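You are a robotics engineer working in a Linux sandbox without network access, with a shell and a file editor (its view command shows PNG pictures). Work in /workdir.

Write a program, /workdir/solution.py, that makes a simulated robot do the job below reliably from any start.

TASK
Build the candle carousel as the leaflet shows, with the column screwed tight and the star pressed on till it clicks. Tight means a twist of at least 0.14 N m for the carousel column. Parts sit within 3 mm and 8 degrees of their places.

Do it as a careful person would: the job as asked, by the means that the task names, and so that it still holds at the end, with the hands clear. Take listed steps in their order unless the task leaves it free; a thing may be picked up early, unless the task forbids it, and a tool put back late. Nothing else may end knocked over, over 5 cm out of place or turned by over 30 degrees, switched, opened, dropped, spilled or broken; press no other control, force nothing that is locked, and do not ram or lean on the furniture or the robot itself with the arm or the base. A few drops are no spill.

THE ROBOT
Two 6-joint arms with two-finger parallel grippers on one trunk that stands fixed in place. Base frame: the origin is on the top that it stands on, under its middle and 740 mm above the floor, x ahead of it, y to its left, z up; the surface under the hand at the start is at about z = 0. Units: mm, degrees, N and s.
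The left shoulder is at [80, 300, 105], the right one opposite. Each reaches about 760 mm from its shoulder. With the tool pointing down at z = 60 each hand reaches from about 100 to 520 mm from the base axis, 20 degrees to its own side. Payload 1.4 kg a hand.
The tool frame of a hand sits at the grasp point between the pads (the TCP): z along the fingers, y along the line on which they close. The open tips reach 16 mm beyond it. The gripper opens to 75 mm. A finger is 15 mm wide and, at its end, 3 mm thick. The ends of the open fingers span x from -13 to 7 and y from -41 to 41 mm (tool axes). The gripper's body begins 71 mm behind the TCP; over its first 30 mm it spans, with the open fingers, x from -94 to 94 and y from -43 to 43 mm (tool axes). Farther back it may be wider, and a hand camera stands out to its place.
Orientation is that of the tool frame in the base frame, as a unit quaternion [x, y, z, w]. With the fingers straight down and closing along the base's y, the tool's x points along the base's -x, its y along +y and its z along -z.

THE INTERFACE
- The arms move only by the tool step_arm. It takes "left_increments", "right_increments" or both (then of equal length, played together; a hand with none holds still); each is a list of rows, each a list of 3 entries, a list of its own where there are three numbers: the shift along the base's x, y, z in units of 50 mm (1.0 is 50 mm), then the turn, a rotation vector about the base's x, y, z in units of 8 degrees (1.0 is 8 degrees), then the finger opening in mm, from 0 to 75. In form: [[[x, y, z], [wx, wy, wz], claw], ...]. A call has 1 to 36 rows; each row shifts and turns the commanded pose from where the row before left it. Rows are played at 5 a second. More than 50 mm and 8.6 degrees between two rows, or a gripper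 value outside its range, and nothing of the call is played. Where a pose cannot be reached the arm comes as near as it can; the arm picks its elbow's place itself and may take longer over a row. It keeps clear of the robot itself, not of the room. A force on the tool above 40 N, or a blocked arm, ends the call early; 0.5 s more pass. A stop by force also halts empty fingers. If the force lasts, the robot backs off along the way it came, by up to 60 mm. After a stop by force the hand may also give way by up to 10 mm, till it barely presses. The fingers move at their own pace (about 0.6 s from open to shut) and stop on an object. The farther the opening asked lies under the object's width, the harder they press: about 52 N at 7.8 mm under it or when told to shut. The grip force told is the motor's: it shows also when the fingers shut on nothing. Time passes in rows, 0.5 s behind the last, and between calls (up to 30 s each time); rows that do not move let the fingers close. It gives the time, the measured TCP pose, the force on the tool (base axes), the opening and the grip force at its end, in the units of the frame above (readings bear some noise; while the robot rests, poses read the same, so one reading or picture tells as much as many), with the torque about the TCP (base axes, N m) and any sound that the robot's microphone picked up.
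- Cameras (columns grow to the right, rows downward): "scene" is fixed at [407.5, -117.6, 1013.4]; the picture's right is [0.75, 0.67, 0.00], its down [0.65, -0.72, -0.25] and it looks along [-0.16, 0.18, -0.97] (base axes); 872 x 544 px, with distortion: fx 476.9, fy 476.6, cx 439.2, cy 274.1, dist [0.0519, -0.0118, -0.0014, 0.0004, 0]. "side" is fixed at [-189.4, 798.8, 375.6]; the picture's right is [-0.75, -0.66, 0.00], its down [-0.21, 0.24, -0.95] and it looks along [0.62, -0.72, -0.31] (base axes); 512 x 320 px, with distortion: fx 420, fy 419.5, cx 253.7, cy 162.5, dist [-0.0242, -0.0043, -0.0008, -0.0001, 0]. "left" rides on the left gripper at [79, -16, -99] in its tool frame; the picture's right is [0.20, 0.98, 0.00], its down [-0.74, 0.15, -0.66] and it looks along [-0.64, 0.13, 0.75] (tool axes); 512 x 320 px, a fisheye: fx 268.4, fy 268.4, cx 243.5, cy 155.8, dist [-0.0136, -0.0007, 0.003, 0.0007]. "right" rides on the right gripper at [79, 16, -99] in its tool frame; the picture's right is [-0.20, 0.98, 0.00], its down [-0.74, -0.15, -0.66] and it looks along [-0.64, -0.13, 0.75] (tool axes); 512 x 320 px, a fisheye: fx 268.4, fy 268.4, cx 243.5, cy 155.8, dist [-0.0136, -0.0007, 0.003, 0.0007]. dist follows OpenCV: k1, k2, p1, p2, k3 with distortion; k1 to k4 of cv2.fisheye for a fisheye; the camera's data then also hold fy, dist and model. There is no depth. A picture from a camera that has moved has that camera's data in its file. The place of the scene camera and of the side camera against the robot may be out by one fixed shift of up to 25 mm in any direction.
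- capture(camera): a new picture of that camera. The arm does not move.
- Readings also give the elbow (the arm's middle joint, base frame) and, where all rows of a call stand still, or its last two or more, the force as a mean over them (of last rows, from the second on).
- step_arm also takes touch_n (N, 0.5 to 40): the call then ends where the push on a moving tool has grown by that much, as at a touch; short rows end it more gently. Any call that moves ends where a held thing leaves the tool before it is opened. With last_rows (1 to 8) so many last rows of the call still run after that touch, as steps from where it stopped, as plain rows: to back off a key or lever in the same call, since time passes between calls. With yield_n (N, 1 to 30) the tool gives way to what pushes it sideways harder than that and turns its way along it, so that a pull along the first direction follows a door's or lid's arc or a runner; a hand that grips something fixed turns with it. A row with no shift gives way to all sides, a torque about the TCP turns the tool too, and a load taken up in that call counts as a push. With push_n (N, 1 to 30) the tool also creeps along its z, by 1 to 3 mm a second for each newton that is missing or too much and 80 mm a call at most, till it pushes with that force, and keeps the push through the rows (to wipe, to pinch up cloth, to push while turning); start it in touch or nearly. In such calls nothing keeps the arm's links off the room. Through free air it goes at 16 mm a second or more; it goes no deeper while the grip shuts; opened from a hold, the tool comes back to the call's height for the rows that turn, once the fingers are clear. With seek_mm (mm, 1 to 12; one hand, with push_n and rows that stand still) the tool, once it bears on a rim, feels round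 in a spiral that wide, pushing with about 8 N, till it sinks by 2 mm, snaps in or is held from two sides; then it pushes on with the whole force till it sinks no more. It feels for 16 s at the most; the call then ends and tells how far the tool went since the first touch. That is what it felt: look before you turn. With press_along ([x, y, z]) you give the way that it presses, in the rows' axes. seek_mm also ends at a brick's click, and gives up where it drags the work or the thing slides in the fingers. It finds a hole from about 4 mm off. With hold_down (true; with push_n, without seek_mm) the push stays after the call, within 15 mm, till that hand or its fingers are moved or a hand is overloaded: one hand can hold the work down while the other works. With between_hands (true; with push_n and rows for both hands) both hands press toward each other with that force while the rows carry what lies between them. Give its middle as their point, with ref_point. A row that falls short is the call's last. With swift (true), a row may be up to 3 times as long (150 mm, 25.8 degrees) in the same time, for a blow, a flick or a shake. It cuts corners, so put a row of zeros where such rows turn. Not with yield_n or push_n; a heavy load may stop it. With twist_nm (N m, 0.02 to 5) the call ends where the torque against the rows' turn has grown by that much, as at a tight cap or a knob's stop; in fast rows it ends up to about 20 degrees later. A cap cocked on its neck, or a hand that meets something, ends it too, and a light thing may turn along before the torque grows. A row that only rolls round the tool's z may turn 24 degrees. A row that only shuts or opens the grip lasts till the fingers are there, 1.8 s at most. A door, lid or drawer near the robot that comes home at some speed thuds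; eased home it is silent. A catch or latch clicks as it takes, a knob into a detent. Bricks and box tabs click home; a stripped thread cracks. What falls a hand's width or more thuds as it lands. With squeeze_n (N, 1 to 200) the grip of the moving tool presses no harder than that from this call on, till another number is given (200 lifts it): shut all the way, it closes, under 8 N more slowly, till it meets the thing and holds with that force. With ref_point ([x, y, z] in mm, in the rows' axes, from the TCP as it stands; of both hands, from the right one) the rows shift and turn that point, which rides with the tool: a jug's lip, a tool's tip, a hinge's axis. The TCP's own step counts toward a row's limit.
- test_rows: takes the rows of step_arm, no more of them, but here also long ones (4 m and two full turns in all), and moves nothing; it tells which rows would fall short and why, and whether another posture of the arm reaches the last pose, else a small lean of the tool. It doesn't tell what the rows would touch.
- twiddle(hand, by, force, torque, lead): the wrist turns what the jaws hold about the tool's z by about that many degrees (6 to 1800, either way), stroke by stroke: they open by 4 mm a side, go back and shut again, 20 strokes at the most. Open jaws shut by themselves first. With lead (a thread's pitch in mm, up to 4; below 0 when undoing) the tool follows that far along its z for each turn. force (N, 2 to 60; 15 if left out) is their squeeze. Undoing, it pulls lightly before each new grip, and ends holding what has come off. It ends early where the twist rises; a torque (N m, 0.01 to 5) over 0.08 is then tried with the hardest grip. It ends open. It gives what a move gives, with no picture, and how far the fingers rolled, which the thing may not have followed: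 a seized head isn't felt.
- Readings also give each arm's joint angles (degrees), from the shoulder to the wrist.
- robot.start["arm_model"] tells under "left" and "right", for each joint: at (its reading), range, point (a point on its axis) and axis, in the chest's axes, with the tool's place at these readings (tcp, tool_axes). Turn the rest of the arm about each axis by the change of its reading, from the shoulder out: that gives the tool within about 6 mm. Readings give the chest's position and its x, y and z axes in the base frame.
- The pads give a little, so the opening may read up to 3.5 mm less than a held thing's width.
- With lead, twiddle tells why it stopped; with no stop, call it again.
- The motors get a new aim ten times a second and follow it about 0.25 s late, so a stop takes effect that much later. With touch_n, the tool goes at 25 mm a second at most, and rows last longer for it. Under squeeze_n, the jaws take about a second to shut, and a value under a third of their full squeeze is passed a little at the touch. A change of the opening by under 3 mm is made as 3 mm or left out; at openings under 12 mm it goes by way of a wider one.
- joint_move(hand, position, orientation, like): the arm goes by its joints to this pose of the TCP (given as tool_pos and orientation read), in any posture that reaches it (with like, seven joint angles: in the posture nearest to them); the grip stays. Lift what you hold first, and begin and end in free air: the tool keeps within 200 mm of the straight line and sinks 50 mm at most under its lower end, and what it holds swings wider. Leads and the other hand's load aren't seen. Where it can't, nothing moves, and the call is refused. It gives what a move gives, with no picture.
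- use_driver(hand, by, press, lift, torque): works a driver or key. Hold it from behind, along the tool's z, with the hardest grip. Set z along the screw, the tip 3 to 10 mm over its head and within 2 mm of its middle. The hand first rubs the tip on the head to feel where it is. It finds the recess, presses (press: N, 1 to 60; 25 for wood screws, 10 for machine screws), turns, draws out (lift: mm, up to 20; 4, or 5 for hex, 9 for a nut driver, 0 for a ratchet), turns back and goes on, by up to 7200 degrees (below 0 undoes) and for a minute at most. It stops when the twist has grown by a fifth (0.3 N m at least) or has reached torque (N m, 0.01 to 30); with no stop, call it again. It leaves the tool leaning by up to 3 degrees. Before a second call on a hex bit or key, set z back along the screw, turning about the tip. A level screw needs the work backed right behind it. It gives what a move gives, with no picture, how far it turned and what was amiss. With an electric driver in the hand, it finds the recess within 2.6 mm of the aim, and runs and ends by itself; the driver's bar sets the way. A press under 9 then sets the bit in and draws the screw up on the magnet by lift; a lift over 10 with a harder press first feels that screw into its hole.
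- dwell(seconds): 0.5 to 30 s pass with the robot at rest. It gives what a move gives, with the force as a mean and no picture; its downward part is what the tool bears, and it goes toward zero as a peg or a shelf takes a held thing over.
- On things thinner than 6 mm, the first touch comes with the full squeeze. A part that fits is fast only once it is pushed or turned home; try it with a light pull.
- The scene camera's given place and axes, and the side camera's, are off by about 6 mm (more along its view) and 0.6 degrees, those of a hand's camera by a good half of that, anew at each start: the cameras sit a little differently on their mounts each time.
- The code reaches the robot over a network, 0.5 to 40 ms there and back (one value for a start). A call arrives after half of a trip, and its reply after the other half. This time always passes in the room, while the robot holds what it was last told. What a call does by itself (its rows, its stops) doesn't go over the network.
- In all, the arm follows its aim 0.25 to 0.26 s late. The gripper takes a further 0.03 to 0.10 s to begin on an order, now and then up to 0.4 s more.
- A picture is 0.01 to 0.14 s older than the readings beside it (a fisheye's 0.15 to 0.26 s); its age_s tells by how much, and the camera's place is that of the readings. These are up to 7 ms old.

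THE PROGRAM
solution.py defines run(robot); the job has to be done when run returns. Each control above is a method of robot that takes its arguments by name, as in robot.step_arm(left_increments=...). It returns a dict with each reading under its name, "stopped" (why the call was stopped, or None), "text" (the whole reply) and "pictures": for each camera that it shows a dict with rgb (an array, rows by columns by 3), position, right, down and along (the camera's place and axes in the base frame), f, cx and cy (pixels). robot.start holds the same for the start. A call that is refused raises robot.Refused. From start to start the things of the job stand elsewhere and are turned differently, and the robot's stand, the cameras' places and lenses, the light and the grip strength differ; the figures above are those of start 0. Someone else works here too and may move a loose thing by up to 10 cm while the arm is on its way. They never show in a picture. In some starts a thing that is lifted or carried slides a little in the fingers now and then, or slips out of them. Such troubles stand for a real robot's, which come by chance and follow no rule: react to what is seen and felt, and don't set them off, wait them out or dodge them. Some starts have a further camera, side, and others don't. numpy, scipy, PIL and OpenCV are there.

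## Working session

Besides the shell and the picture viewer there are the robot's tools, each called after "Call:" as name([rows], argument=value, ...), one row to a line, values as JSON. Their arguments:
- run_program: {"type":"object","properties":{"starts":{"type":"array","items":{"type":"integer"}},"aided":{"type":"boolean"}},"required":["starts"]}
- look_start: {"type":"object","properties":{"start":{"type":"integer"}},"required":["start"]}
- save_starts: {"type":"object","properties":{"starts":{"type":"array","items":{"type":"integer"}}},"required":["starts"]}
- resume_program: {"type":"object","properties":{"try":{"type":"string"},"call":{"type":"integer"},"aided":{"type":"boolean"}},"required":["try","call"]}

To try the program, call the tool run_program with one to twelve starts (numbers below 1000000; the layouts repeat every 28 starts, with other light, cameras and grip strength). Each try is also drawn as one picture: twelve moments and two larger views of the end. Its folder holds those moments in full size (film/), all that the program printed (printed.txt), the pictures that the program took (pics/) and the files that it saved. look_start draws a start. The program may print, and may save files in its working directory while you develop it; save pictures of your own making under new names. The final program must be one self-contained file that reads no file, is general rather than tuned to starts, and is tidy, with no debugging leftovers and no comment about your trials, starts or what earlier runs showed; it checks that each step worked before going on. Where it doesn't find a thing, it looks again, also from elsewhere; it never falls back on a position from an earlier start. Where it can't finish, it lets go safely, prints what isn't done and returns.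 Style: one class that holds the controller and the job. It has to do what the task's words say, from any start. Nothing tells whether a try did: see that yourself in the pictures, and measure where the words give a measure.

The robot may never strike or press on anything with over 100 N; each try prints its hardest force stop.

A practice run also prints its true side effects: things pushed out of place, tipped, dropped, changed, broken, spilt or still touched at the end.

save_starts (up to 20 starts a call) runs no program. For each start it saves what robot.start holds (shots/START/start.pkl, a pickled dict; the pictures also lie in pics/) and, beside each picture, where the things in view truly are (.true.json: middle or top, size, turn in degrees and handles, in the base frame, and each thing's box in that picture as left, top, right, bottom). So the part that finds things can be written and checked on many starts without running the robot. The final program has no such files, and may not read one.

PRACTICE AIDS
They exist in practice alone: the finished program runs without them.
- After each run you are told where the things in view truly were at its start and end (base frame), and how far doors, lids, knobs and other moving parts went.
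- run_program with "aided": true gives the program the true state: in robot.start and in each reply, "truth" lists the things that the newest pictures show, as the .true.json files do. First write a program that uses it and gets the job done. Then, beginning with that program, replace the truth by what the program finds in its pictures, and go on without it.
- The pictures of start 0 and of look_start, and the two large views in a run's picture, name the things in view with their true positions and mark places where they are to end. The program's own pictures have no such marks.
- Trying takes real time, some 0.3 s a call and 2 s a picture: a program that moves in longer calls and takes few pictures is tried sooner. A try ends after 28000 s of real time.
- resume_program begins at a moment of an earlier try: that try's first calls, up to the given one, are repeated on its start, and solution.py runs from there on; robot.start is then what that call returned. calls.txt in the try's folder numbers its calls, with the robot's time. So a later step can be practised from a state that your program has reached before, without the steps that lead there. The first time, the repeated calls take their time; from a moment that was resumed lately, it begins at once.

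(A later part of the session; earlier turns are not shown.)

```bash
cd /workdir && cat src/e_*.py; cat dev/devhooks.py dev/t_all.py dev/t_res.py dev/t_sur.py mk.sh res.sh lg.sh ov.sh
```

```text
    # ------------------------------------------------------------ finding things

    def calibrate_eye(self, hand):
        """Finds how a camera sits on its hand from the edges of the fingers."""
        for opening in (28, 75):
            self.grip(hand, opening)
            view = self.view(hand.eye)
            shifts = grid(*[np.arange(-10, 10.1, 1.0)] * 3, [0], [0], [0])
            ratings = self.scan(view, hand, self.pose(hand), shifts) - 2e-4 * norm(shifts) ** 2
            start = np.zeros(len(self.covariance))
            start[hand.eye.slots[:3]] = -shifts[ratings.argmax(), :3] @ self.pose(hand)[:3, :3]
            fit = self.refine([view], [hand], start, 3.0, 8)
            if fit.scores[hand.name] > 0.3:
                self.accept(fit)

    def beyond_mat(self, points):
        """How far points lie outside the mat's outline."""
        return (abs(carry(inv(self.pose(self.mat)), points)[..., :2]) - (400, 150)).max(-1)

    def leeway(self, thing):
        """How freely a thing can be raised and tilted where it is: most on the mat's edge."""
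        T, body = self.pose(thing), thing.kind.body
        if thing.parent:
            return np.array([1, 2, 2])
        if thing in (self.mat, self.leaflet):
            return np.array([0.02, 0.02, 0.02])
        beyond = self.beyond_mat(carry(T, body.skin))
        if beyond.min() < 6 and beyond.max() > -6 and self.beyond_mat(carry(T, body.middle)) > -14:
            return np.array([3, 14, 14])
        return np.array([0.3, 0.5, 0.5] if T[2, 2] > 0.9 else [1, 5, 5])

    def lay(self, thing, T, doubt=8):
        """Takes a thing as lying free, somewhere about a pose."""
        self.attach(thing, None, T)
        self.loosen(thing, (doubt, doubt, *self.leeway(thing), 12), carry(T, thing.kind.body.middle), afresh=True)

    def look(self, hands, *wanted):
        """Looks at some things and finds them again if they have shifted; fails if one isn't there."""
        views = [self.view(hand.eye) for hand in hands]
        for thing in self.observe(views, *wanted):
            if not self.recover(views, thing):
                thing.lost = True
                raise RuntimeError(f"the {thing.name} is not where it was")

    def recover(self, views, thing, doubt=12):
        """Looks for a thing close to its believed pose: slid in the fingers, turned on its seat or shifted."""
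        covariance = self.covariance.copy()
        if thing.parent in self.hands:
            self.loosen(thing, (3, 0.3, 3, 1, 6, 3), PAD)
            fit = self.regain(views, thing, (6, 1, 6, 1, 12, 5), carry(inv(thing.local), PAD), self.pose(thing.parent)[:3, :3])
        elif thing.parent:
            self.loosen(thing, (1, 1, 1, 1, 1, 8))
            fit = self.regain(views, thing, (4, 4, 3, 2, 2, 12), np.zeros(3))
        else:
            self.loosen(thing, (4, 4, *self.leeway(thing) / 3, 3))
            fit = self.regain(views, thing, (doubt, doubt, *self.leeway(thing), 8), thing.kind.body.middle)
        if fit.scores[thing.name] < FAINT:
            self.covariance = covariance
            return False
        self.accept(fit)
        return True

    def unexplained(self, view, thing):
        """The pixels that no other known thing covers."""
        free, camera = view.open.astype(np.uint8), inv(self.pose(view.eye))
        for other in self.things:
            local = carry(camera @ self.pose(other), other.kind.body.skin)
            apart = self.mat not in (thing, other) and not other.lost and not self.rides_on(other, thing)
            if apart and (local[:, 2] > 0.3 * norm(local)).all():
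                cv2.fillConvexPoly(free, cv2.convexHull(project(view.picture, local).round().astype(np.int32)), 0)
        return cv2.erode(free, np.ones((5, 5))) > 0

    def sightings(self, view, thing):
        """The poses on the table at which a thing, and what rides on it, fills its colour best; with ratings."""
        kind, camera = thing.kind, inv(self.pose(view.eye))
        free = self.unexplained(view, thing)
        colours = {name: np.where(free, paint, 0.25) for name, paint in paints(view.picture["rgb"]).items()}
        riders = [other for other in self.things if self.rides_on(other, thing)]
        step, count = max(kind.body.radius / 25, 3), int(np.clip(kind.body.radius, 40, 200))
        spots = grid(np.arange(100, 680, step), np.arange(-680, 681, step), [0])
        spots[:, 2] = 8 * (self.beyond_mat(spots) < 0) * (thing is not self.mat)
        turns = np.arange(0, 360, 15 if kind.period == 15 else 7.5)
        if thing is self.leaflet:
            spots, turns = spots[self.beyond_mat(spots) > 50], turns[abs(turns - 270) < 50]
        elif thing is not self.mat and view.eye is not self.scene:
            spots = spots[norm(carry(camera, spots)) < 560]
        dice, probes = np.random.default_rng(0), []
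        for rider in riders:
            body = rider.kind.body
            skin = dice.choice(body.skin, (2, count)) - body.middle
            scales = dice.uniform([[0.5], [1.1]], [[0.95], [1.7]], (2, count))
            probes.append(carry(inv(self.pose(thing)) @ self.pose(rider), body.middle + skin * scales[..., None]))
        coloured, poses, ratings = cv2.dilate(colours[kind.paint], np.ones((5, 5))), [], []
        for tilt in kind.rests:
            rest = turn(tilt, (1, 0, 0)) @ frame(-kind.body.middle)
            rest[2, 3] -= carry(rest, kind.body.skin)[:, 2].min()
            middles = carry(camera, spots + carry(rest, kind.body.middle))
            likely = spots[(sample(coloured, project(view.picture, middles), 0) > 0.3) & (middles[:, 2] > 0)]
            for T in turn(turns[turns < (360 if tilt else kind.period)]) @ rest:
                rating = -0.15 * (tilt != kind.rests[0])
                for rider, points in zip(riders, probes):
                    local = likely[:, None, None] @ camera[:3, :3].T + carry(camera @ T, points)
                    cover = sample(colours[rider.kind.paint], project(view.picture, local.astype(np.float32)), 0.25)
                    rating += cover.mean(2) @ (1, -0.5) / len(riders)
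                poses.append(frame(likely) @ T)
                ratings.append(rating)
        poses, ratings = np.concatenate(poses), np.concatenate(ratings)
        marks = carry(poses, kind.body.middle + np.diag((0, 0, 20))[1:]).reshape(-1, 6)
        best = peaks(ratings, marks, 6, max(3 * step, 25)) if len(poses) else []
        return [(ratings[i], poses[i]) for i in best if ratings[i] > max(ratings[best[0]] - 0.35, 0.3)]

    def hunt(self, view, thing):
        """Searches a picture for a thing anywhere on the table; tells whether it is there."""
        before, finds = (thing.parent, thing.local, self.covariance.copy()), []
        for rating, T in self.sightings(view, thing):
            self.lay(thing, T, 40)
            reach = max(thing.kind.body.radius / 15, 3)
            fit = self.regain([view], thing, (reach, reach, *self.leeway(thing), 5), thing.kind.body.middle)
            finds.append((rating + fit.scores[thing.name], T, fit))
        thing.parent, thing.local, self.covariance = before
        sure, T, fit = max(finds, key=lambda find: find[0], default=(0, None, None))
        if sure < 1.05 or fit.scores[thing.name] < CLEAR:
            return False
        self.lay(thing, T, 40)
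        self.accept(fit)
        thing.lost = False
        return True

    def shadow(self, picture, hand, q):
        """How far each pixel of the scene picture lies from an arm at some angles."""
        centres, radii = self.balls(hand, q)
        local, free = carry(inv(self.pose(self.scene)), centres), np.ones(picture["rgb"].shape[:2], np.uint8)
        for pixel, radius in zip(project(picture, local), (radii + 10) * picture["f"] / local[:, 2]):
            cv2.circle(free, pixel.round().astype(int).tolist(), int(radius), 0, -1)
        return np.minimum(cv2.distanceTransform(free, cv2.DIST_L2, 3), 25)

    def overview(self):
        """The scene camera's view, merged from pictures with the arms folded out of its way."""
        picture = dict(self.robot.start["pictures"]["scene"])
        table = project(picture, carry(inv(self.pose(self.scene)), grid(range(120, 560, 20), range(-540, 541, 20), [10])))
        free = np.zeros(picture["rgb"].shape[:2], np.float32)
        for _ in range(3):
            for hand in self.hands:
                folds = [self.folded(hand, outward) + lean * np.array([0, 1, 0, -1, 0, 0])
                         for outward, lean in ((15, 0), (-25, 0), (55, 0), (60, 30), (100, 30))]
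                self.travel(hand, max(folds, key=lambda q: sample(np.maximum(free, self.shadow(picture, hand, q)), table, 0).sum()))
            rgb = self.robot.capture(camera="scene")["pictures"]["scene"]["rgb"]
            now = np.minimum(*[self.shadow(picture, hand, hand.q) for hand in self.hands])
            share = cv2.GaussianBlur(np.float32((now > free) | (free == 0)), (0, 0), 2)[..., None]
            picture["rgb"], free = np.uint8(picture["rgb"] * (1 - share) + rgb * share), np.maximum(free, now)
            if sample(free, table, 25).min() > 10:
                break
        view = self.view(self.scene, picture)
        view.open = free > 0
        return view

    def glance(self, hand, target):
        """Turns a hand's camera toward a point, staying above all that may stand on the table."""
        bearing = angle(hand.arm.axes[0], np.array([1.0, 0, 0]), target - hand.arm.points[0])
        self.travel(hand, np.array([np.clip(bearing, -70, 70), -25, 100, 86, 90, 0]))

    def haunts(self, thing):
        """Places to look for a thing: where it was, where the scene camera sees its like, and all over."""
        last = carry(self.pose(thing), thing.kind.body.middle)
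        for _ in range(2 * (last[2] > -100)):
            yield carry(self.pose(thing), thing.kind.body.middle)
        view = self.overview()
        if self.hunt(view, thing):
            thing.lost = True
            yield from [carry(self.pose(thing), thing.kind.body.middle)] * 2
        yield from [carry(T, thing.kind.body.middle) for _, T in self.sightings(view, thing)][:3]
        yield from sorted(grid((200, 400), range(-480, 481, 160), [20]), key=lambda place: norm(place - last))

    def find(self, thing, high=False):
        """Gets a good look at a thing with a free hand's camera, wherever it has gone."""
        for attempt, target in enumerate(self.haunts(thing)):
            hand = min((hand for hand in self.hands if not hand.held),
                       key=lambda hand: abs(norm(target - hand.arm.points[0]) - 300 - 150 * (attempt % 2)))
            self.park(self.other(hand))
            hand.opening = 75
            if high or not self.watch(hand, target, (230, 180, 290, 360), (45, 57, 33, 22), without=[thing]):
                self.glance(hand, target)
            views, fixed = [self.view(hand.eye)], thing.parent or not thing.kind.hold
            amiss = self.observe(views, thing if fixed else self.mat)
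            if fixed and (not amiss or self.recover(views, thing, 25)):
                thing.lost = False
                return
            if thing.parent and attempt == 0:
                self.find(thing.parent)
            elif self.hunt(views[0], thing):
                return
        raise RuntimeError(f"the {thing.name} can't be found")

    def calibrate_arm(self, hand):
        """Learns an arm's errors by looking at the dish from several sides."""
        self.park(self.other(hand))
        for distance, elevation, bearing in ((300, 45, 0), (230, 55, 60), (210, 25, -30), (210, 30, 30)):
            centre = self.pose(self.dish)[:3, 3]
            sight = rot(UP * (bearing + 90)) @ (centre - hand.arm.points[0])
            if self.watch(hand, centre, (distance, distance + 40), (elevation, elevation - 12), sight, without=[self.dish]):
                views = [self.view(hand.eye)]
                if self.observe(views, self.dish) and not self.recover(views, self.dish):
                    self.find(self.dish)

    def survey(self):
        """Raises the arms, finds everything on the table and ties the cameras and the arms to it."""
        for hand in self.hands:
            self.follow(hand, hand.q + np.outer(np.linspace(0.25, 1, 4), (0, -18, 0, 0, 0, 0)))
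            self.park(hand)
            self.calibrate_eye(hand)
        view = self.overview()
        for thing in self.things:
            if thing.parent is None:
                self.hunt(view, thing)
        for thing in (self.mat, self.dish):
            if thing.lost:
                self.find(thing, high=True)
        for hand in self.hands:
            self.park(self.other(hand))
            self.glance(hand, self.pose(self.dish)[:3, 3])
            views = [self.view(hand.eye)]
            if self.recover(views, self.dish, 22):
                self.observe(views, self.dish)
        for thing in (self.leaflet, self.column):
            self.find(thing, high=True)
        for hand in self.hands:
            self.calibrate_arm(hand)


# ================= development only =================
import os, pickle, time, traceback, sys
np.set_printoptions(precision=2, suppress=True, linewidth=200)
TRUE = {'carousel dish':'dish','carousel column':'column','chime bell':'bell','carousel collar':'collar','bell yoke':'yoke','vane wheel':'wheel','top star':'star','short red candle':'candle','candle rack':'rack','blue prep board':'mat','carousel leaflet':'leaflet'}
class Spy:
    def __init__(s, robot, dev): s.r=robot; s.start=robot.start; s.dev=dev; s.Refused=robot.Refused; s.n=0; s.truth=robot.start.get('truth'); s.time=0
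    def __getattr__(s, name):
        f=getattr(s.r,name)
        def call(**kw):
            rep=f(**kw); s.n+=1; s.last=rep; s.time=rep.get('time',s.time)
            if rep.get('truth'): s.truth=rep['truth']
            if name!='capture':
                odd=[l for l in rep['text'].split('\n') if l and not l.startswith(('time','left_','right_','chest','truth')) and 'allow a turn' not in l]
                if odd or rep['stopped']: s.dev.log('  reply',[l.replace('; the commanded pose is now the measured one','') for l in odd] or rep['stopped'])
            return rep
        return call
class Dev(CarouselBuilder):
    def __init__(s, robot):
        s.f=open('log.txt','w'); s.depth=0; s.shots=0; os.makedirs('ov',exist_ok=True); s.views=None
        super().__init__(Spy(robot,s))
    def log(s,*a):
        print(f'{s.robot.n:4d} {time.process_time():5.0f}',' '*s.depth,*a,file=s.f,flush=True)
    def true(s,*names):
        return [(t['name'].split()[-1],t['centre'],t['yaw'],t['tilt']) for t in s.robot.truth or [] if TRUE.get(t['name']) in names]
    def seed(s, noise=0):
        used=[]
        for t in sorted(s.robot.start['truth'],key=lambda t:t['name']!='blue prep board'):
            if t['name'] not in TRUE or TRUE[t['name']]=='candle': continue
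            k=TRUE[t['name']]; R=rot([0,0,t['yaw']])
            if k=='star' or t['tilt']>60: R=R@rot([t['tilt'],0,0])
            T=frame(np.array(t['centre'])-R[:,2]*t['size'][2]/2,R)
            th=[x for x in s.things if x.kind is KINDS[k] and x.lost][0]; th.lost=False; s.lay(th,T)
    def view(s,eye,picture=None):
        v=super().view(eye,picture); v.n=s.robot.n; return v
    def refine(s,views,nodes,*a,**k):
        fit=super().refine(views,nodes,*a,**k); fit.views=views; fit.nodes=nodes; s.fits.append(fit) if hasattr(s,'fits') else None; return fit
    def draw(s,views,tag=''):
        for v in views:
            z=2; im=cv2.resize(v.picture['rgb'][:,:,::-1],None,fx=z,fy=z,interpolation=cv2.INTER_CUBIC); cam=s.pose(v.eye); sc=s.screens(v,np.zeros(len(s.covariance)))
            for n in s.things+([v.eye.parent] if tag=='f' else []):
                P,_=s.edges(v,cam,n,s.pose(n),sc,4)
                for u in project(v.picture,carry(inv(cam),P)): cv2.circle(im,tuple(np.round(((u+.5)*z-.5)*8).astype(int).tolist()),6,(255,0,255) if n.parent not in s.hands else (0,255,0),-1,cv2.LINE_AA,3)
            cv2.imwrite(f'ov/{v.n:04d}{v.eye.name[0]}.jpg',im if v.eye.name=='scene' else im[::-1,::-1],[1,85])
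    def calibrate_eye(s,hand):
        s.fits=[]; super().calibrate_eye(hand); s.draw(s.fits[-1].views,'f')
        s.log('eye',hand.side,np.array([f.scores[hand.name] for f in s.fits]),hand.eye.local[:3,3]-MOUNTS[hand.side][:3,3])
    def trim(s,hand,goal,point,weights,tries=8):
        e=lambda: weights@jacobian(hand.arm,hand.q,carry(forward(hand.arm,hand.q)[0],point))@(goal-hand.q)
        e0=e(); n=s.robot.n; r=super().trim(hand,goal,point,weights,tries); s.log('trim',e0.round(1),'->',e().round(1) if r else '',s.robot.n-n); return r
    def tell(s,part):
        seat=part.seat; M=inv(s.place_of(part,seat))@s.pose(part); s.log('offset',M[:3,3].round(1),'rot',rotvec(M[:3,:3]).round(1),'F',part.parent.force if part.parent in s.hands else '',s.true(part.name.split()[0])[:2] if part.kind is not KINDS['candle'] else '')
    def hunt(s,view,thing):
        s.fits=[]; r=super().hunt(view,thing); s.draw([view])
        s.log('hunt',thing.name,view.eye.name,r,np.array([f.scores[thing.name] for f in s.fits]).reshape(-1,3).max(1),s.where(thing)); return r
    def where(s,thing):
        T=s.pose(thing); c=carry(T,thing.kind.body.middle); tr=s.true(thing.name.split()[0])
        return f'{c.round()} yaw {np.degrees(np.arctan2(T[1,0],T[0,0])):.0f} tilt {np.degrees(np.arccos(T[2,2])):.0f}'+(f' TRUE {min(tr,key=lambda t:norm(c-t[1]))[1:]}' if tr else '')
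    def recover(s,views,thing,doubt=12):
        s.fits=[]; T=s.pose(thing); r=super().recover(views,thing,doubt); s.draw(views); M=inv(T)@s.pose(thing)
        s.log('recover',thing.name,r,np.array([f.scores[thing.name] for f in s.fits]),int(s.fits[0].counts[thing.name]),'moved',M[:3,3].round(1),rotvec(M[:3,:3]).round(1)); return r
    def observe(s,views,*wanted):
        s.fits=[]; r=super().observe(views,*wanted); f=s.fits[0]; s.draw(views)
        s.log('look',' '.join(f"{n}:{f.scores[n]:.2f}/{int(f.counts[n])}" for n in f.scores if f.counts[n] and (n in [w.name for w in wanted] or f.scores[n]<.4)),f'sur {f.surprise:.0f}',*(['AMISS']+[t.name for t in r] if r else []))
        if wanted[-1].seat and s.offset(wanted[-1],wanted[-1].seat)[:2].__abs__().max()<15 and wanted[-1].parent is not None and len(wanted)>1: s.tell(wanted[-1])
        return r
    def complete(s,part):
        if s.fault(part): s.checkpoint(part.name.replace(' ','')+f'_{part.attempts}')
        return super().complete(part)
    def plan(s,part,seat):
        h,g,stop=super().plan(part,seat); s.log('plan',part.name,h.side,'tilt',round(np.degrees(np.arccos(-g[2,2]))*np.sign(-g[2,0])),'stop',None if stop is None else (stop[:3,3].round(),stop[:3,2].round(1))); return h,g,stop
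    def take_over(s,hand,part):
        try: super().take_over(hand,part)
        finally: s.log('grip',part.name,'gap',hand.gap,'pad in part',carry(inv(part.local),PAD).round(1))
def traced(name):
    f=getattr(Dev,name)
    def g(s,*a,**k):
        s.log('>',name,*[x.name for x in a if hasattr(x,'name')]); s.depth+=1
        try: return f(s,*a,**k)
        except Exception as e:
            if not getattr(e,'told',0): s.log('!!',repr(e)); e.told=1
            raise
        finally: s.depth-=1
    setattr(Dev,name,g)
for n in 'pick put_down come_over insert lower release calibrate_arm screw click mount find overview back_off lift'.split():
    if hasattr(Dev,n): traced(n)
def logged_follow(s,hand,path,extra=0.0,free=True,**k):
    q0=hand.q.copy(); fr=hand.lag.copy()
    try: return CarouselBuilder.follow(s,hand,path,extra,free,**k)
    finally:
        if getattr(s,'moves',None) is None: s.moves=open('moves.txt','w')
        print(s.robot.n,hand.side[0],len(path),'want',np.array(path[-1])-q0,'miss',hand.q-path[-1],'b',fr[:,0]+fr[:,1]*hand.loads,'f',fr[:,2],'ex',np.max(extra),file=s.moves,flush=True)
Dev.follow=logged_follow
def checkpoint(s,tag,**kw):
    if not hasattr(s.robot.r,'capture'): return
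    names={id(v):k for k,v in KINDS.items()}
    class P(pickle.Pickler):
        def persistent_id(self,o): return names.get(id(o))
    with open(f'state_{tag}.pkl','wb') as f: P(f).dump(({k:v for k,v in s.__dict__.items() if k not in('robot','f','moves','fits','views')},kw,s.robot.n))
    s.log('CHECKPOINT',tag,'call',s.robot.n)
def restore(robot,path):
    class U(pickle.Unpickler):
        def persistent_load(self,k): return KINDS[k]
    s=Dev.__new__(Dev); d,kw,n=U(open(path,'rb')).load(); s.__dict__.update(d); s.f=open('log.txt','w'); os.makedirs('ov',exist_ok=True); s.robot=Spy(robot,s); s.robot.n=n; s.depth=0
    return s,kw
Dev.checkpoint=checkpoint
def logged_route(s,hand,goal):
    r=CarouselBuilder.route(s,hand,goal)
    if r is None: s.log('ROUTE',hand.q.round(),goal.round(),s.clearance(hand,np.array([hand.q,goal]),s.surroundings(hand),load=s.load(hand)),s.pose(hand)[:3,3].round(),s.pose(s.other(hand))[:3,3].round())
    return r
Dev.route=logged_route
def run(robot):
    s=Dev(robot)
    try:
        s.build()
        for h in s.hands: s.park(h)
    except Exception:
        s.log(traceback.format_exc())
def run(robot):
    s,kw=restore(robot,'/workdir/runs/RUN/state_STAGE.pkl'); s.survey=lambda:None
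    ck=s.checkpoint
    def cp(tag):
        sv=s.__dict__.pop('survey'); s.__dict__.pop('checkpoint'); ck(tag); s.survey=sv; s.checkpoint=cp
    s.checkpoint=cp
    try:
        s.build()
        for h in s.hands: s.park(h)
    except Exception:
        s.log(traceback.format_exc())
def run(robot):
    s=Dev(robot)
    try:
        s.survey(); s.checkpoint('survey')
        for t in [s.candles[0],s.yoke,*s.bells,s.collar,s.wheel,s.star]: s.find(t)
    except Exception:
        s.log(traceback.format_exc())
#!/bin/bash
cd /workdir; cat src/[a-f]_*.py dev/devhooks.py dev/$1.py > solution.py; python -m py_compile solution.py
#!/bin/bash
# res.sh RUN STAGE : build a solution that resumes at that checkpoint
cd /workdir; sed "s/RUN/$1/; s/STAGE/$2/g" dev/t_res.py > dev/t_tmp.py; ./mk.sh t_tmp; grep "CHECKPOINT $2 " runs/$1/log.txt
#!/bin/bash
# lg.sh RUN : brief log
cd /workdir; grep -v -e ' trim ' -e ' look ' -e ' > ' -e '^    ' runs/$1*/log.txt | sed 's/\.0\([] ,]\)/\1/g; s/  */ /g' | cut -c1-${2:-150}
#!/bin/bash
# ov.sh run scale cols n1 n2 ...
cd /workdir; python - "$@" <<'P'
import sys,glob; sys.path.insert(0,'dev')
from sheet import *
r=glob.glob('runs/'+sys.argv[1]+'*')[0]; fs=[f for n in sys.argv[4:] for f in sorted(glob.glob(f'{r}/ov/{int(n):04d}*.jpg'))]
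sheet([cv2.imread(f) for f in fs],'tmp/a.png',int(sys.argv[3]),float(sys.argv[2]),[f[-9:-4] for f in fs])
P
```

```bash
cd /workdir && cat src/f_*.py
```

```text
    # ------------------------------------------------------------ planning

    def grip_costs(self, hand, part, poses, around, lift, mask):
        """The cost of each grip (where the mask is set) on a part at each pose, with the way to and from it."""
        tools = poses[:, None] @ grips(part.kind)[mask]
        rows = np.stack([tools, tools @ frame(-45 * UP), frame(lift * UP) @ tools], 2)
        costs = np.full((len(poses),) + mask.shape, np.inf)
        costs[:, mask] = self.strain(hand, rows.reshape(-1, 3, 4, 4), around, part.kind.width + 18, low=True).reshape(len(poses), -1)
        return costs

    @staticmethod
    def pair(part, taking, giving):
        """The cheapest grip that serves both for taking a part and for giving it, the part's symmetry allowed."""
        fold = part.kind.period // 15
        alike = giving.min(0).reshape(len(taking), -1, fold).min(1)
        total = taking + np.tile(alike, 24 // fold)
        return total.min(), np.unravel_index(total.argmin(), total.shape)

    def plan(self, part, seat):
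        """Chooses a hand and a grip that bring a part to its seat, or else to a stop from where one can."""
        body = part.kind.body
        finger = FINGER_BALLS + (0, part.kind.width / 2 + 9, 0, 0)
        balls = np.vstack([finger, finger * (1, -1, 1, 1), PALM_BALLS])
        fitting = (cKDTree(body.skin).query(carry(grips(part.kind), balls[:, :3]))[0] - balls[:, 3]).min(-1) > 1.5
        here, seats = self.pose(part)[None], self.pose(seat.host) @ seat.poses
        plans, ends, loose = [], [], not self.entered(part, seat)
        for hand in self.hands:
            around = self.surroundings(hand, [part], self.folded(self.other(hand)))
            taking = self.grip_costs(hand, part, here, around, 30 * loose, fitting)[0]
            giving = self.grip_costs(hand, part, seats, around, seat.above * loose, fitting) + seat.tilt_costs[:, None]
            cost, grip = self.pair(part, taking, giving)
            plans.append((cost, hand, grip, None))
            ends.append((hand, around, taking, giving))
        if loose and min(plan[0] for plan in plans) > 7:
            stops = self.stops(part)
            onward = np.full(len(stops), np.inf)
            for hand, around, _, giving in ends:
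                fold = part.kind.period // 15
                useful = np.tile(np.isfinite(giving.min(0)).reshape(len(fitting), -1, fold).any(1), 24 // fold) & fitting
                if useful.any():
                    costs = self.grip_costs(hand, part, stops, around, 30, useful)
                    onward = np.minimum(onward, [self.pair(part, taking, giving)[0] for taking in costs])
            best = np.argsort(onward)[:min(np.isfinite(onward).sum(), 30)]
            for (hand, around, taking, _), index in product(ends, best):
                if np.isfinite(taking).any():
                    fold = part.kind.period // 15
                    useful = np.tile(np.isfinite(taking).reshape(len(fitting), -1, fold).any(1), 24 // fold) & fitting
                    cost, grip = self.pair(part, taking, self.grip_costs(hand, part, stops[index][None], around, 30, useful))
                    plans.append((onward[index] + cost / 3 + 3, hand, grip, stops[index]))
        cost, hand, grip, stop = min(plans, key=lambda plan: plan[0])
        if not np.isfinite(cost):
            raise RuntimeError(f"no grip brings the {part.name} to its place")
        return hand, grips(part.kind)[grip], stop

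    def stops(self, part):
        """Free places on the mat where a part can be put down, upright or lying as it does."""
        body, mat = part.kind.body, self.pose(self.mat)
        dice = np.random.default_rng(1)
        tilts = dice.choice([0] + [part.kind.rests[0]] * 3, 600)
        poses = turn(dice.uniform(0, 360, 600)) @ turn(tilts, (1, 0, 0)) @ frame(-body.middle)
        poses[:, :3, 3] += carry(mat, dice.uniform((-390, -140, 8), (390, 140, 8), (600, 3)))
        poses[:, 2, 3] += mat[2, 3] + 8 - carry(poses, body.skin)[..., 2].min(1)
        skins = carry(poses, body.skin[::5])
        free = self.surroundings(self.left, [part]).tree.query(skins, distance_upper_bound=40)[0].min(1) > 25
        free &= (abs(carry(inv(mat), skins)[..., :2]) < (385, 135)).all((1, 2))
        free &= norm(poses[:, :2, 3] - self.pose(self.dish)[:2, 3]) > 110
        return poses[free][:70]

    def turned_to_suit(self, hand, poses, lift):
        """Of the poses in which the held part may be put down, the one that suits the arm best."""
        part = hand.held
        poses = (poses[:, None] @ turn(np.arange(0, 360, part.kind.period))).reshape(-1, 4, 4)
        tools = poses @ inv(part.local)
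        rows = np.stack([tools, tools @ frame(-40 * UP), frame(lift * UP) @ tools], 1)
        around = self.surroundings(hand, other_at=self.folded(self.other(hand)))
        costs = self.strain(hand, rows, around, part.kind.width + 16, low=True)
        return poses[costs.argmin()] if np.isfinite(costs.min()) else None

    # ------------------------------------------------------------ handling

    def pick(self, hand, part, grip):
        """Takes a part, looking at it on the way in."""
        self.park(self.other(hand))
        hand.opening = part.kind.width + 18
        self.travel(hand, self.angles(hand, self.pose(part) @ grip @ frame(-45 * UP)))
        views = [self.view(hand.eye)]
        self.recover(views, part, 4)
        if self.observe(views, part) and not self.recover(views, part):
            part.lost = True
            raise RuntimeError(f"the {part.name} is not where it was")
        tools = self.pose(part) @ grip @ frame(-np.outer((4, 25), UP))
        if np.isinf(self.strain(hand, tools[None], self.surroundings(hand, [part]), hand.opening, low=True)[0]):
            raise RuntimeError(f"the {part.name} needs another grip")
        self.slide(hand, self.pose(part) @ grip @ frame(-16 * UP))
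        self.look([hand], part)
        self.slide(hand, self.pose(part) @ grip @ frame(-3 * UP), 4)
        self.home_in(hand, part, grip)
        self.grip(hand, 0, squeeze_n=20)
        self.take_over(hand, part)

    def lift(self, hand):
        self.slide(hand, frame(30 * UP) @ self.pose(hand), 5)
        self.check_hold(hand)
        self.look([hand], hand.held)

    def home_in(self, hand, part, grip):
        """Trims the open hand into a grip."""
        weights = np.diag(1 / np.array([1.3, 1.3, 1.1, 2, 2, 2]))
        for _ in range(3):
            self.trim(hand, self.angles(hand, self.pose(part) @ grip), PAD, weights)
            self.look([hand], part)
            if norm(carry(self.pose(hand), PAD) - carry(self.pose(part) @ grip, PAD)) < 2.2:
                return

    def take_over(self, hand, part):
        """Takes a part as held: the pads have drawn its axis into their middle plane."""
        if not self.between_pads(hand, part):
            raise RuntimeError(f"the {hand.name} has missed the {part.name}")
        hand.held = part
        self.attach(part, hand, self.pose(part))
        axis, origin = part.local[:3, 2], part.local[:3, 3]
        middle = origin + axis * ((PAD - origin) @ axis)
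        part.local = frame(middle * (1, 0, 1), swing(axis, unit(axis * (1, 0, 1)))) @ frame(-middle) @ part.local
        self.loosen(part, (1, 0.3, 1, 0.7, 2, 2), PAD, afresh=True)

    @staticmethod
    def between_pads(hand, part):
        return -4.5 < hand.gap - part.kind.width < 3

    def check_hold(self, hand):
        if not self.between_pads(hand, hand.held):
            raise RuntimeError(f"the {hand.held.name} has slipped from the {hand.name}")

    def release(self, hand, host=None):
        """Opens the fingers and draws them back."""
        part, hand.held = hand.held, None
        self.attach(part, host, self.pose(part))
        self.grip(hand, part.kind.width + 16)
        self.slide(hand, self.pose(hand) @ frame(-40 * UP), 6)

    def put_down(self, hand, stops):
        """Sets the held part down on the mat, at the best of some places."""
        part, stop = hand.held, self.turned_to_suit(hand, stops, 30)
        if stop is None:
            raise RuntimeError(f"no place to put the {part.name} down")
        self.travel(hand, self.angles(hand, frame(30 * UP) @ stop @ inv(part.local)))
        self.look([hand], part)
        self.check_hold(hand)
        self.slide(hand, frame(7 * UP) @ stop @ inv(part.local))
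        self.slide(hand, frame(-3 * UP) @ stop @ inv(part.local), 2.5, free=False)
        self.release(hand)
        self.lay(part, self.pose(part))
        self.look([hand], part)

    def place_of(self, part, seat):
        """The pose on a seat that is nearest to a part's."""
        T = self.pose(part)
        places = [unspun(part.kind, place, T) for place in self.pose(seat.host) @ seat.poses]
        return min(places, key=lambda place: norm(place[:3, 3] - T[:3, 3]) - 30 * place[:3, 0] @ T[:3, 0])

    def aim_of(self, hand, seat, height):
        """The hand's pose that has its part so high over the seat."""
        return self.place_of(hand.held, seat) @ frame(height * UP) @ inv(hand.held.local)

    def offset(self, part, seat):
        """Where a part's foot is against its seat."""
        return (inv(self.place_of(part, seat)) @ self.pose(part))[:3, 3]

    def entered(self, part, seat):
        offset = self.offset(part, seat)
        return offset[2] < seat.entry - 2.5 and norm(offset[:2]) < 2.5

    def line_up(self, hand, seat):
        """Trims the hand till the shoulder alone would lower its part into the seat's mouth."""
        part = hand.held
        for _ in range(14):
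            self.loosen(part, (0.3, 0.1, 0.3, 0.15, 0.4, 0.3), PAD)
            self.look(self.hands, seat.host, part)
            self.check_hold(hand)
            goal, mouth = self.angles(hand, self.aim_of(hand, seat, seat.entry - 0.5)), carry(part.local, seat.mouth * UP)
            arc = jacobian(hand.arm, goal, carry(forward(hand.arm, goal)[0], mouth))[:3, 1]
            goal[1] += 7 / arc[2]
            weights = np.eye(6)
            weights[:2, 2] = -arc[:2] / arc[2]
            weights /= np.array([0.75, 0.75, 2.5, 1.4, 1.4, 2.5])[:, None]
            if not self.trim(hand, goal, mouth, weights, 10):
                return arc[2]
        raise RuntimeError(f"the {part.name} does not come into line")

    def come_over(self, hand, seat):
        """Brings the held part over its seat, and the other hand's camera to the side of it."""
        part = hand.held
        lift, back = grid((20, 0, 45), (70, 45, 20, 0)).T
        for near in (False, True):
            pose = self.turned_to_suit(hand, self.pose(seat.host) @ seat.poses, seat.above)
            if pose is None:
                raise RuntimeError(f"the {part.name} sits badly in the {hand.name}")
            chosen, tool = inv(self.pose(seat.host)) @ pose, pose @ inv(part.local)
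            if not near:
                tools = frame(np.outer(seat.above + lift, UP)) @ tool @ frame(-np.outer(back, UP))
                costs = self.strain(hand, tools[:, None], self.surroundings(hand), load=self.load(hand), wish=30)
                self.travel(hand, self.angles(hand, tools[np.argmin(costs - back / 40)]))
                self.check_hold(hand)
                self.look([hand], part)
        self.stand_by(hand, seat, pose)
        self.travel(hand, self.angles(hand, frame(seat.above * UP) @ self.pose(seat.host) @ chosen @ inv(part.local)))

    def stand_by(self, hand, seat, pose):
        """Lets the other hand watch the seat, across the working hand's line of sight."""
        other, tool = self.other(hand), pose @ inv(hand.held.local)
        way = np.vstack([self.angles(hand, frame(np.outer((seat.above, 0), UP)) @ tool), hand.q])
        target = carry(pose, (max(seat.entry - 20, seat.entry / 2) + seat.mouth) * UP)
        sight = target - (frame(seat.entry * UP) @ tool @ hand.eye.local)[:3, 3]
        other.opening = 75
        self.watch(other, target, (220, 260, 300), (18, 30, 8, 42), sight, way, [seat.host])
        self.jostle()
        self.look(self.hands, self.dish, seat.host)

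    def insert(self, hand, seat):
        """Lowers the held part into the mouth of its seat."""
        part = hand.held
        for _ in range(4):
            rate = self.line_up(hand, seat)
            drop = self.offset(part, seat)[2] - seat.entry + 3
            path = list(hand.q + np.outer(np.linspace(0.25, 1, 4), (0, -drop / rate, 0, 0, 0, 0)))
            deeper = [self.angles(hand, self.aim_of(hand, seat, seat.entry - depth)) for depth in (3, 5, 7, 9)]
            self.follow(hand, path + [path[-1] + q - deeper[0] for q in deeper[1:]], free=False)
            self.jostle(part)
            self.look(self.hands, seat.host, part)
            if self.entered(part, seat):
                return
            self.slide(hand, self.aim_of(hand, seat, seat.entry + 9), 4, free=False)
        raise RuntimeError(f"the {part.name} does not go in")

    def jostle(self, part=None):
        """After a touch, a part may have given in the fingers, and the carousel and its loose parts have shifted."""
        if part:
            self.loosen(part, (0.7, 0.2, 0.7, 0.5, 1.5, 1), PAD)
        self.loosen(self.dish, (0.8, 0.8, 0.05, 0.15, 0.15, 0.7))
        for thing in self.things:
            if self.rides_on(thing.parent, self.column):
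                self.loosen(thing, (0.2, 0.2, 0.1, 1, 1, 2))

    def lower(self, hand, seat):
        """Guides a part that has entered down to its seat. A bell takes the yoke round to its proper place."""
        part, before = hand.held, np.inf
        for _ in range(8):
            height = self.offset(part, seat)[2]
            aim = self.aim_of(hand, seat, height - 25 if height > 32 else -3)
            if seat.host is self.yoke:
                T = self.pose(self.yoke)
                aim = T @ turn(angle(T[:3, 2], T[:3, 0], self.place_of(self.yoke, self.yoke.seat)[:3, 0])) @ inv(T) @ aim
            if np.isfinite(before) and (height < 1.5 or before - 0.5 < height < 6):
                return
            self.slide(hand, aim, 4, free=False)
            self.jostle(part)
            self.look(self.hands, seat.host, part)
            self.check_hold(hand)
            before = height

    def fetch(self, part, seat):
        """Gets a part into a hand that can bring it to its seat."""
        for _ in range(4):
            hand, grip, stop = self.plan(part, seat)
            loose = not self.entered(part, seat)
            self.pick(hand, part, grip)
            if loose:
                self.lift(hand)
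            if stop is None:
                return hand
            self.put_down(hand, stop[None])
        raise RuntimeError(f"the {part.name} can't be brought to its place")

    # ------------------------------------------------------------ screwing and pressing

    def circle(self, hand, column, by, down=0.0, **options):
        """Takes the hand round the column's axis, bearing down a little."""
        T, t = self.pose(column), np.linspace(0, 1, int(abs(by) / 5) + 3)[1:]
        tools = frame(-np.outer(np.minimum(4 * t, 1) * down, UP)) @ T @ turn(by * t) @ inv(T) @ self.pose(hand)
        return self.follow(hand, self.angles(hand, tools), **options)

    def sweep(self, hand, column):
        """How far the hand can go round the column, to the left and to the right."""
        T, turns = self.pose(column), np.arange(-120, 121, 5)
        tools = T @ turn(turns) @ inv(T) @ self.pose(hand)
        costs = self.strain(hand, tools[:, None], self.surroundings(hand, [column]), 45)
        blocked = np.r_[-125, turns[costs > 3.5], 125]
        return blocked[blocked > 0].min() - 5, blocked[blocked < 0].max() + 5

    def regrip(self, hand, column, grip, squeeze):
        """Lets the column go, goes back round it and takes it anew; returns the turn that is then free."""
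        self.grip(hand, column.kind.width + 18)
        self.loosen(column, (0.2, 0.2, 0.5, 0.2, 0.2, 0.01))
        self.loosen(self.dish, (1.5, 1.5, 0.05, 0.1, 0.1, 3))
        back, forth = self.sweep(hand, column)
        self.circle(hand, column, back - max(back - forth - 125, 0) / 2)
        self.look(self.hands, self.dish, column)
        inside_column = inv(self.pose(column)) @ self.pose(hand)
        grip = turn(angle(UP, grip[:3, 1], inside_column[:3, 1])) @ grip
        self.trim(hand, self.angles(hand, self.pose(column) @ grip), PAD, np.diag(1 / np.array([1.5, 1.5, 3, 2, 2, 2])))
        self.grip(hand, 0, squeeze_n=squeeze)
        if not self.between_pads(hand, column):
            raise RuntimeError(f"the column is not in the {hand.name}")
        return min(-self.sweep(hand, column)[1], 125)

    def screw(self, hand, column):
        """Runs the column down its stud with a light grip, then tightens it till the twist is measured."""
        grip, hand.held = inv(column.local), None
        self.attach(column, self.dish, self.pose(column))
        for _ in range(30):
            free = self.regrip(hand, column, grip, 16)
            if column.local[2, 3] < 14.9:
                break
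            self.circle(hand, column, -free, 4, free=False)
        for _ in range(6):
            self.grip(hand, 0, squeeze_n=36)
            twists = []
            for _ in range(int(free / 7)):
                self.circle(hand, column, -7, 6, free=False)
                twists.append(hand.torque[2])
                if len(twists) >= 5 and np.mean(twists[-5:]) > 0.2:
                    hand.held = column
                    self.attach(column, hand, self.pose(column))
                    self.fastened.append(column)
                    return
            free = self.regrip(hand, column, grip, 36)
        raise RuntimeError("the column does not get tight")

    def click(self, hand, star):
        """Presses the star straight down till it clicks."""
        self.grip(hand, 0, squeeze_n=200)
        heard = self.heard
        for force in (10, 18, 27):
            self.play(hand, [inverse(hand.arm, hand.aim)] * 8, push_n=force, press_along=[0, 0, -1])
            if self.heard > heard:
                self.fastened.append(star)
                return
        raise RuntimeError("the star does not click")

    # ------------------------------------------------------------ the job

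    def vacant(self, part, host, places):
        """The places on a host that no other thing has taken; only the part's own if it is at one."""
        def at(thing, place):
            return norm((inv(self.pose(host) @ place) @ self.pose(thing))[:2, 3]) < 8 and not thing.lost
        others = [thing for thing in self.things if thing.kind is part.kind and thing is not part and thing.parent is host]
        places = [place for place in places if not any(at(thing, place) for thing in others)]
        return [place for place in places if at(part, place)] or places

    def seat_of(self, part):
        """A part's seat as the leaflet shows it: the yoke between the cups, the vanes and the star in line with it."""
        def distance(host, place):
            return norm((self.pose(host) @ place)[:3, 3] - self.left.arm.points[0])
        if part is self.column:
            return seat_on(self.dish, frame(18 * UP), 8, tilts=(50, 54, 66))
        if part in self.candles:
            cups = self.vacant(part, self.dish, frame([(x, y, 8) for x, y in CUPS]))
            return seat_on(self.dish, max(cups, key=lambda cup: distance(self.dish, cup)), 18)
        if part in self.bells:
            return seat_on(self.yoke, self.vacant(part, self.yoke, frame([(50, 0, 4), (-50, 0, 4)])), 11, 14)
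        if part is self.yoke:
            bar = min(turn((0, 90)), key=lambda T: abs(
                distance(self.column, T @ frame((50, 0, 0))) - distance(self.column, T @ frame((-50, 0, 0)))))
            return part.seat if part.parent is self.column else seat_on(self.column, frame(100 * UP) @ bar, 78)
        if part is self.star:
            return seat_on(self.column, frame(66 * UP) @ self.yoke.seat.poses, 12, tilts=(-20, 60, 90))
        height = 120 if part is self.collar else 142
        return seat_on(self.column, frame(height * UP), 178 - height)

    def mount(self, part):
        """Brings a part from wherever it is onto its seat, fastens it if it has to be, and lets it go."""
        host = self.seat_of(part).host
        for thing in (self.dish, host):
            if thing.lost:
                self.find(thing)
        hand = part.parent if part.parent in self.hands else None
        if not hand:
            self.find(part)
        seat = part.seat = self.seat_of(part)
        if not self.fault(part):
            return
        hand = hand or self.fetch(part, seat)
        if self.entered(part, seat):
            self.stand_by(hand, seat, self.place_of(part, seat))
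        else:
            self.come_over(hand, seat)
            self.insert(hand, seat)
        self.lower(hand, seat)
        if part is self.column:
            self.screw(hand, part)
        if part is self.star:
            self.click(hand, part)
        self.release(hand, seat.host)
        if part is self.column:
            part.local = unspun(part.kind, part.local, np.eye(4))
            seat.poses[0, 2, 3] = part.local[2, 3]
        self.loosen(part, (1, 1, 1.5, 1, 1, 3 * (part.kind.period > 15) + 0.01), afresh=True)
        self.loosen(self.dish, (2, 2, 0.05, 0.1, 0.1, 4))
        self.jostle()
        self.look(self.hands, seat.host, part)

    def fault(self, part):
        """What is wrong with a part, if anything."""
        if part.lost or not part.seat or part.parent is not part.seat.host or not self.entered(part, part.seat):
            return "is not mounted"
        if part in (self.column, self.star) and part not in self.fastened:
            return "is not fast"
        misfit = inv(self.place_of(part, part.seat)) @ self.pose(part)
        if norm(misfit[:3, 3]) > 2.6 or (abs(rotvec(misfit[:3, :3])) > (6, 6, 4.5)).any():
            return "does not sit true"
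        return None

    def back_off(self, put_down):
        """Frees the hands after some trouble. A part that has slipped out may be on its seat or on the table."""
        for hand in self.hands:
            part = hand.held
            if part and not self.between_pads(hand, part):
                hand.held, part.lost = None, True
                if norm(self.offset(part, part.seat)[:2]) < 6:
                    self.attach(part, part.seat.host, self.place_of(part, part.seat))
                else:
                    self.lay(part, frame((*self.pose(part)[:2, 3], 8)))
            if not hand.held and not hand.opening:
                self.grip(hand, min(hand.gap + 16, 75))
            if hand.held and put_down and not self.entered(part, part.seat):
                self.park(self.other(hand))
                self.put_down(hand, self.stops(part))

    def complete(self, part):
        """Works on a part till it sits as it should, or the attempts are used up."""
        troubles = 0
        while self.fault(part) and part.attempts < 7:
            part.attempts += 1
            try:
                if troubles:
                    self.back_off(troubles % 2 == 0)
                self.mount(part)
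            except (RuntimeError, self.robot.Refused) as trouble:
                print(f"{part.name}: {trouble}")
                troubles += 1
        if self.fault(part) == "is not mounted" or any(hand.held for hand in self.hands):
            raise RuntimeError(f"the {part.name} can't be mounted")

    def build(self):
        self.survey()
        self.candles.sort(key=lambda candle: self.pose(candle)[1, 3])
        begun = []
        for step in ([self.column], self.candles, [self.yoke], self.bells, [self.collar], [self.wheel], [self.star]):
            begun += step
            for part in step + begun:
                self.complete(part)
```

```bash
cd /workdir && ./mk.sh t_all
```

```text
(no output)
```

Call:
run_program(starts=[9,32], aided=true)

```text
start 9: the program ran to its end; ended at 763 s after 347 calls; force stops 0; side effects: chime candle3 is still touched; picture: runs/023_start9/film.png
truly, at the start (base frame, mm): carousel dish middle [290.0, 150.0, 21.0], turned -90.0 degrees; short red candle middle [220.0, 466.0, 51.0], turned -90.0 degrees; short red candle middle [220.0, 422.0, 51.0], turned -90.0 degrees; short red candle middle [220.0, 378.0, 51.0], turned -90.0 degrees; short red candle middle [220.0, 334.0, 51.0], turned -90.0 degrees; bell yoke middle [134.0, -11.0, 22.0], turned -154.0 degrees; chime bell middle [157.0, -238.0, 20.0], turned 51.0 degrees; chime bell middle [265.0, 8.0, 20.0], turned -30.0 degrees; carousel collar middle [384.0, 308.0, 19.0], turned -91.0 degrees; vane wheel middle [362.0, -192.0, 20.0], turned -164.0 degrees; carousel column middle [380.0, 5.0, 97.0], turned -90.0 degrees; top star middle [326.0, 312.0, 15.0], turned 89.0 degrees; carousel leaflet middle [550.0, 377.0, 133.0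], turned -89.0 degrees; blue prep board middle [290.0, 150.0, 4.0], turned -90.0 degrees; candle rack middle [220.0, 400.0, 18.0], turned -90.0 degrees
truly, at the end (base frame, mm): carousel dish middle [290.0, 150.0, 21.0], turned -90.0 degrees; short red candle middle [220.0, 465.0, 51.0], turned -90.0 degrees; short red candle middle [220.0, 421.0, 51.0], turned -90.0 degrees; short red candle middle [220.0, 377.0, 51.0], turned -90.0 degrees; short red candle middle [309.0, 62.0, 134.0], turned -124.0 degrees; bell yoke middle [134.0, -11.0, 22.0], turned -154.0 degrees; chime bell middle [157.0, -238.0, 20.0], turned 51.0 degrees; chime bell middle [265.0, 8.0, 20.0], turned -30.0 degrees; carousel collar middle [384.0, 308.0, 19.0], turned -91.0 degrees; vane wheel middle [362.0, -192.0, 20.0], turned -164.0 degrees; carousel column middle [290.0, 150.0, 111.0], turned -60.0 degrees; top star middle [326.0, 312.0, 15.0], turned 89.0 degrees; blue prep board middle [290.0, 150.0, 4.0], turned -90.0 degrees; candle rack middle [220.0, 399.0, 18.0], turned -90.0 degrees; carousel leaflet middle [550.0, 377.0, 133.0], turned -89.0 degrees
candle: the left hand was held up: out of reach
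candle: the left hand was held up: out of reach
candle: the left hand was held up: out of reach
candle: the left hand was held up: out of reach
candle: the left hand was held up: out of reach
candle: the candle does not go in
candle: the left hand was held up: out of reach

start 32: the program ran to its end; ended at 1305 s after 687 calls; force stops 0; side effects: none; picture: runs/023_start32/film.png
truly, at the start (base frame, mm): carousel dish middle [330.0, 1.0, 21.0], turned -90.0 degrees; short red candle middle [262.0, 317.0, 51.0], turned -90.0 degrees; short red candle middle [262.0, 273.0, 51.0], turned -90.0 degrees; short red candle middle [261.0, 229.0, 51.0], turned -90.0 degrees; short red candle middle [261.0, 185.0, 51.0], turned -90.0 degrees; bell yoke middle [293.0, -137.0, 23.0], turned 171.0 degrees; chime bell middle [189.0, -14.0, 20.0], turned 27.0 degrees; chime bell middle [312.0, -394.0, 20.0], turned 174.0 degrees; carousel collar middle [370.0, 261.0, 19.0], turned -180.0 degrees; vane wheel middle [441.0, -266.0, 20.0], turned 29.0 degrees; carousel column middle [419.0, -145.0, 97.0], turned -90.0 degrees; top star middle [361.0, 338.0, 15.0], turned 41.0 degrees; candle rack middle [262.0, 251.0, 18.0], turned -90.0 degrees; carousel leaflet middle [588.0, 200.0, 133.0], turned -90.0 degrees; blue prep board middle [330.0, 1.0, 4.0], turned -90.0 degrees
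truly, at the end (base frame, mm): carousel dish middle [330.0, 0.0, 21.0], turned -91.0 degrees; short red candle middle [287.0, 45.0, 54.0], turned -163.0 degrees; short red candle middle [374.0, 44.0, 54.0], turned -164.0 degrees; short red candle middle [286.0, -43.0, 54.0], turned -121.0 degrees; short red candle middle [374.0, -44.0, 54.0], turned -104.0 degrees; bell yoke middle [330.0, 0.0, 137.0], turned 177.0 degrees; chime bell middle [380.0, -2.0, 141.0], turned 97.0 degrees; chime bell middle [281.0, 3.0, 141.0], turned -129.0 degrees; carousel collar middle [398.0, 227.0, 19.0], turned -127.0 degrees; vane wheel middle [441.0, -266.0, 20.0], turned 29.0 degrees; carousel column middle [330.0, 0.0, 111.0], turned -80.0 degrees; top star middle [361.0, 338.0, 15.0], turned 41.0 degrees; candle rack middle [261.0, 250.0, 18.0], turned -91.0 degrees; carousel leaflet middle [588.0, 200.0, 133.0], turned -90.0 degrees; blue prep board middle [330.0, 1.0, 4.0], turned -90.0 degrees
collar: the left hand has missed the collar
collar: the left hand has missed the collar
collar: the left hand has missed the collar
collar: the left hand has missed the collar
collar: the left hand has missed the collar
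collar: the left hand has missed the collar
collar: the left hand has missed the collar
```

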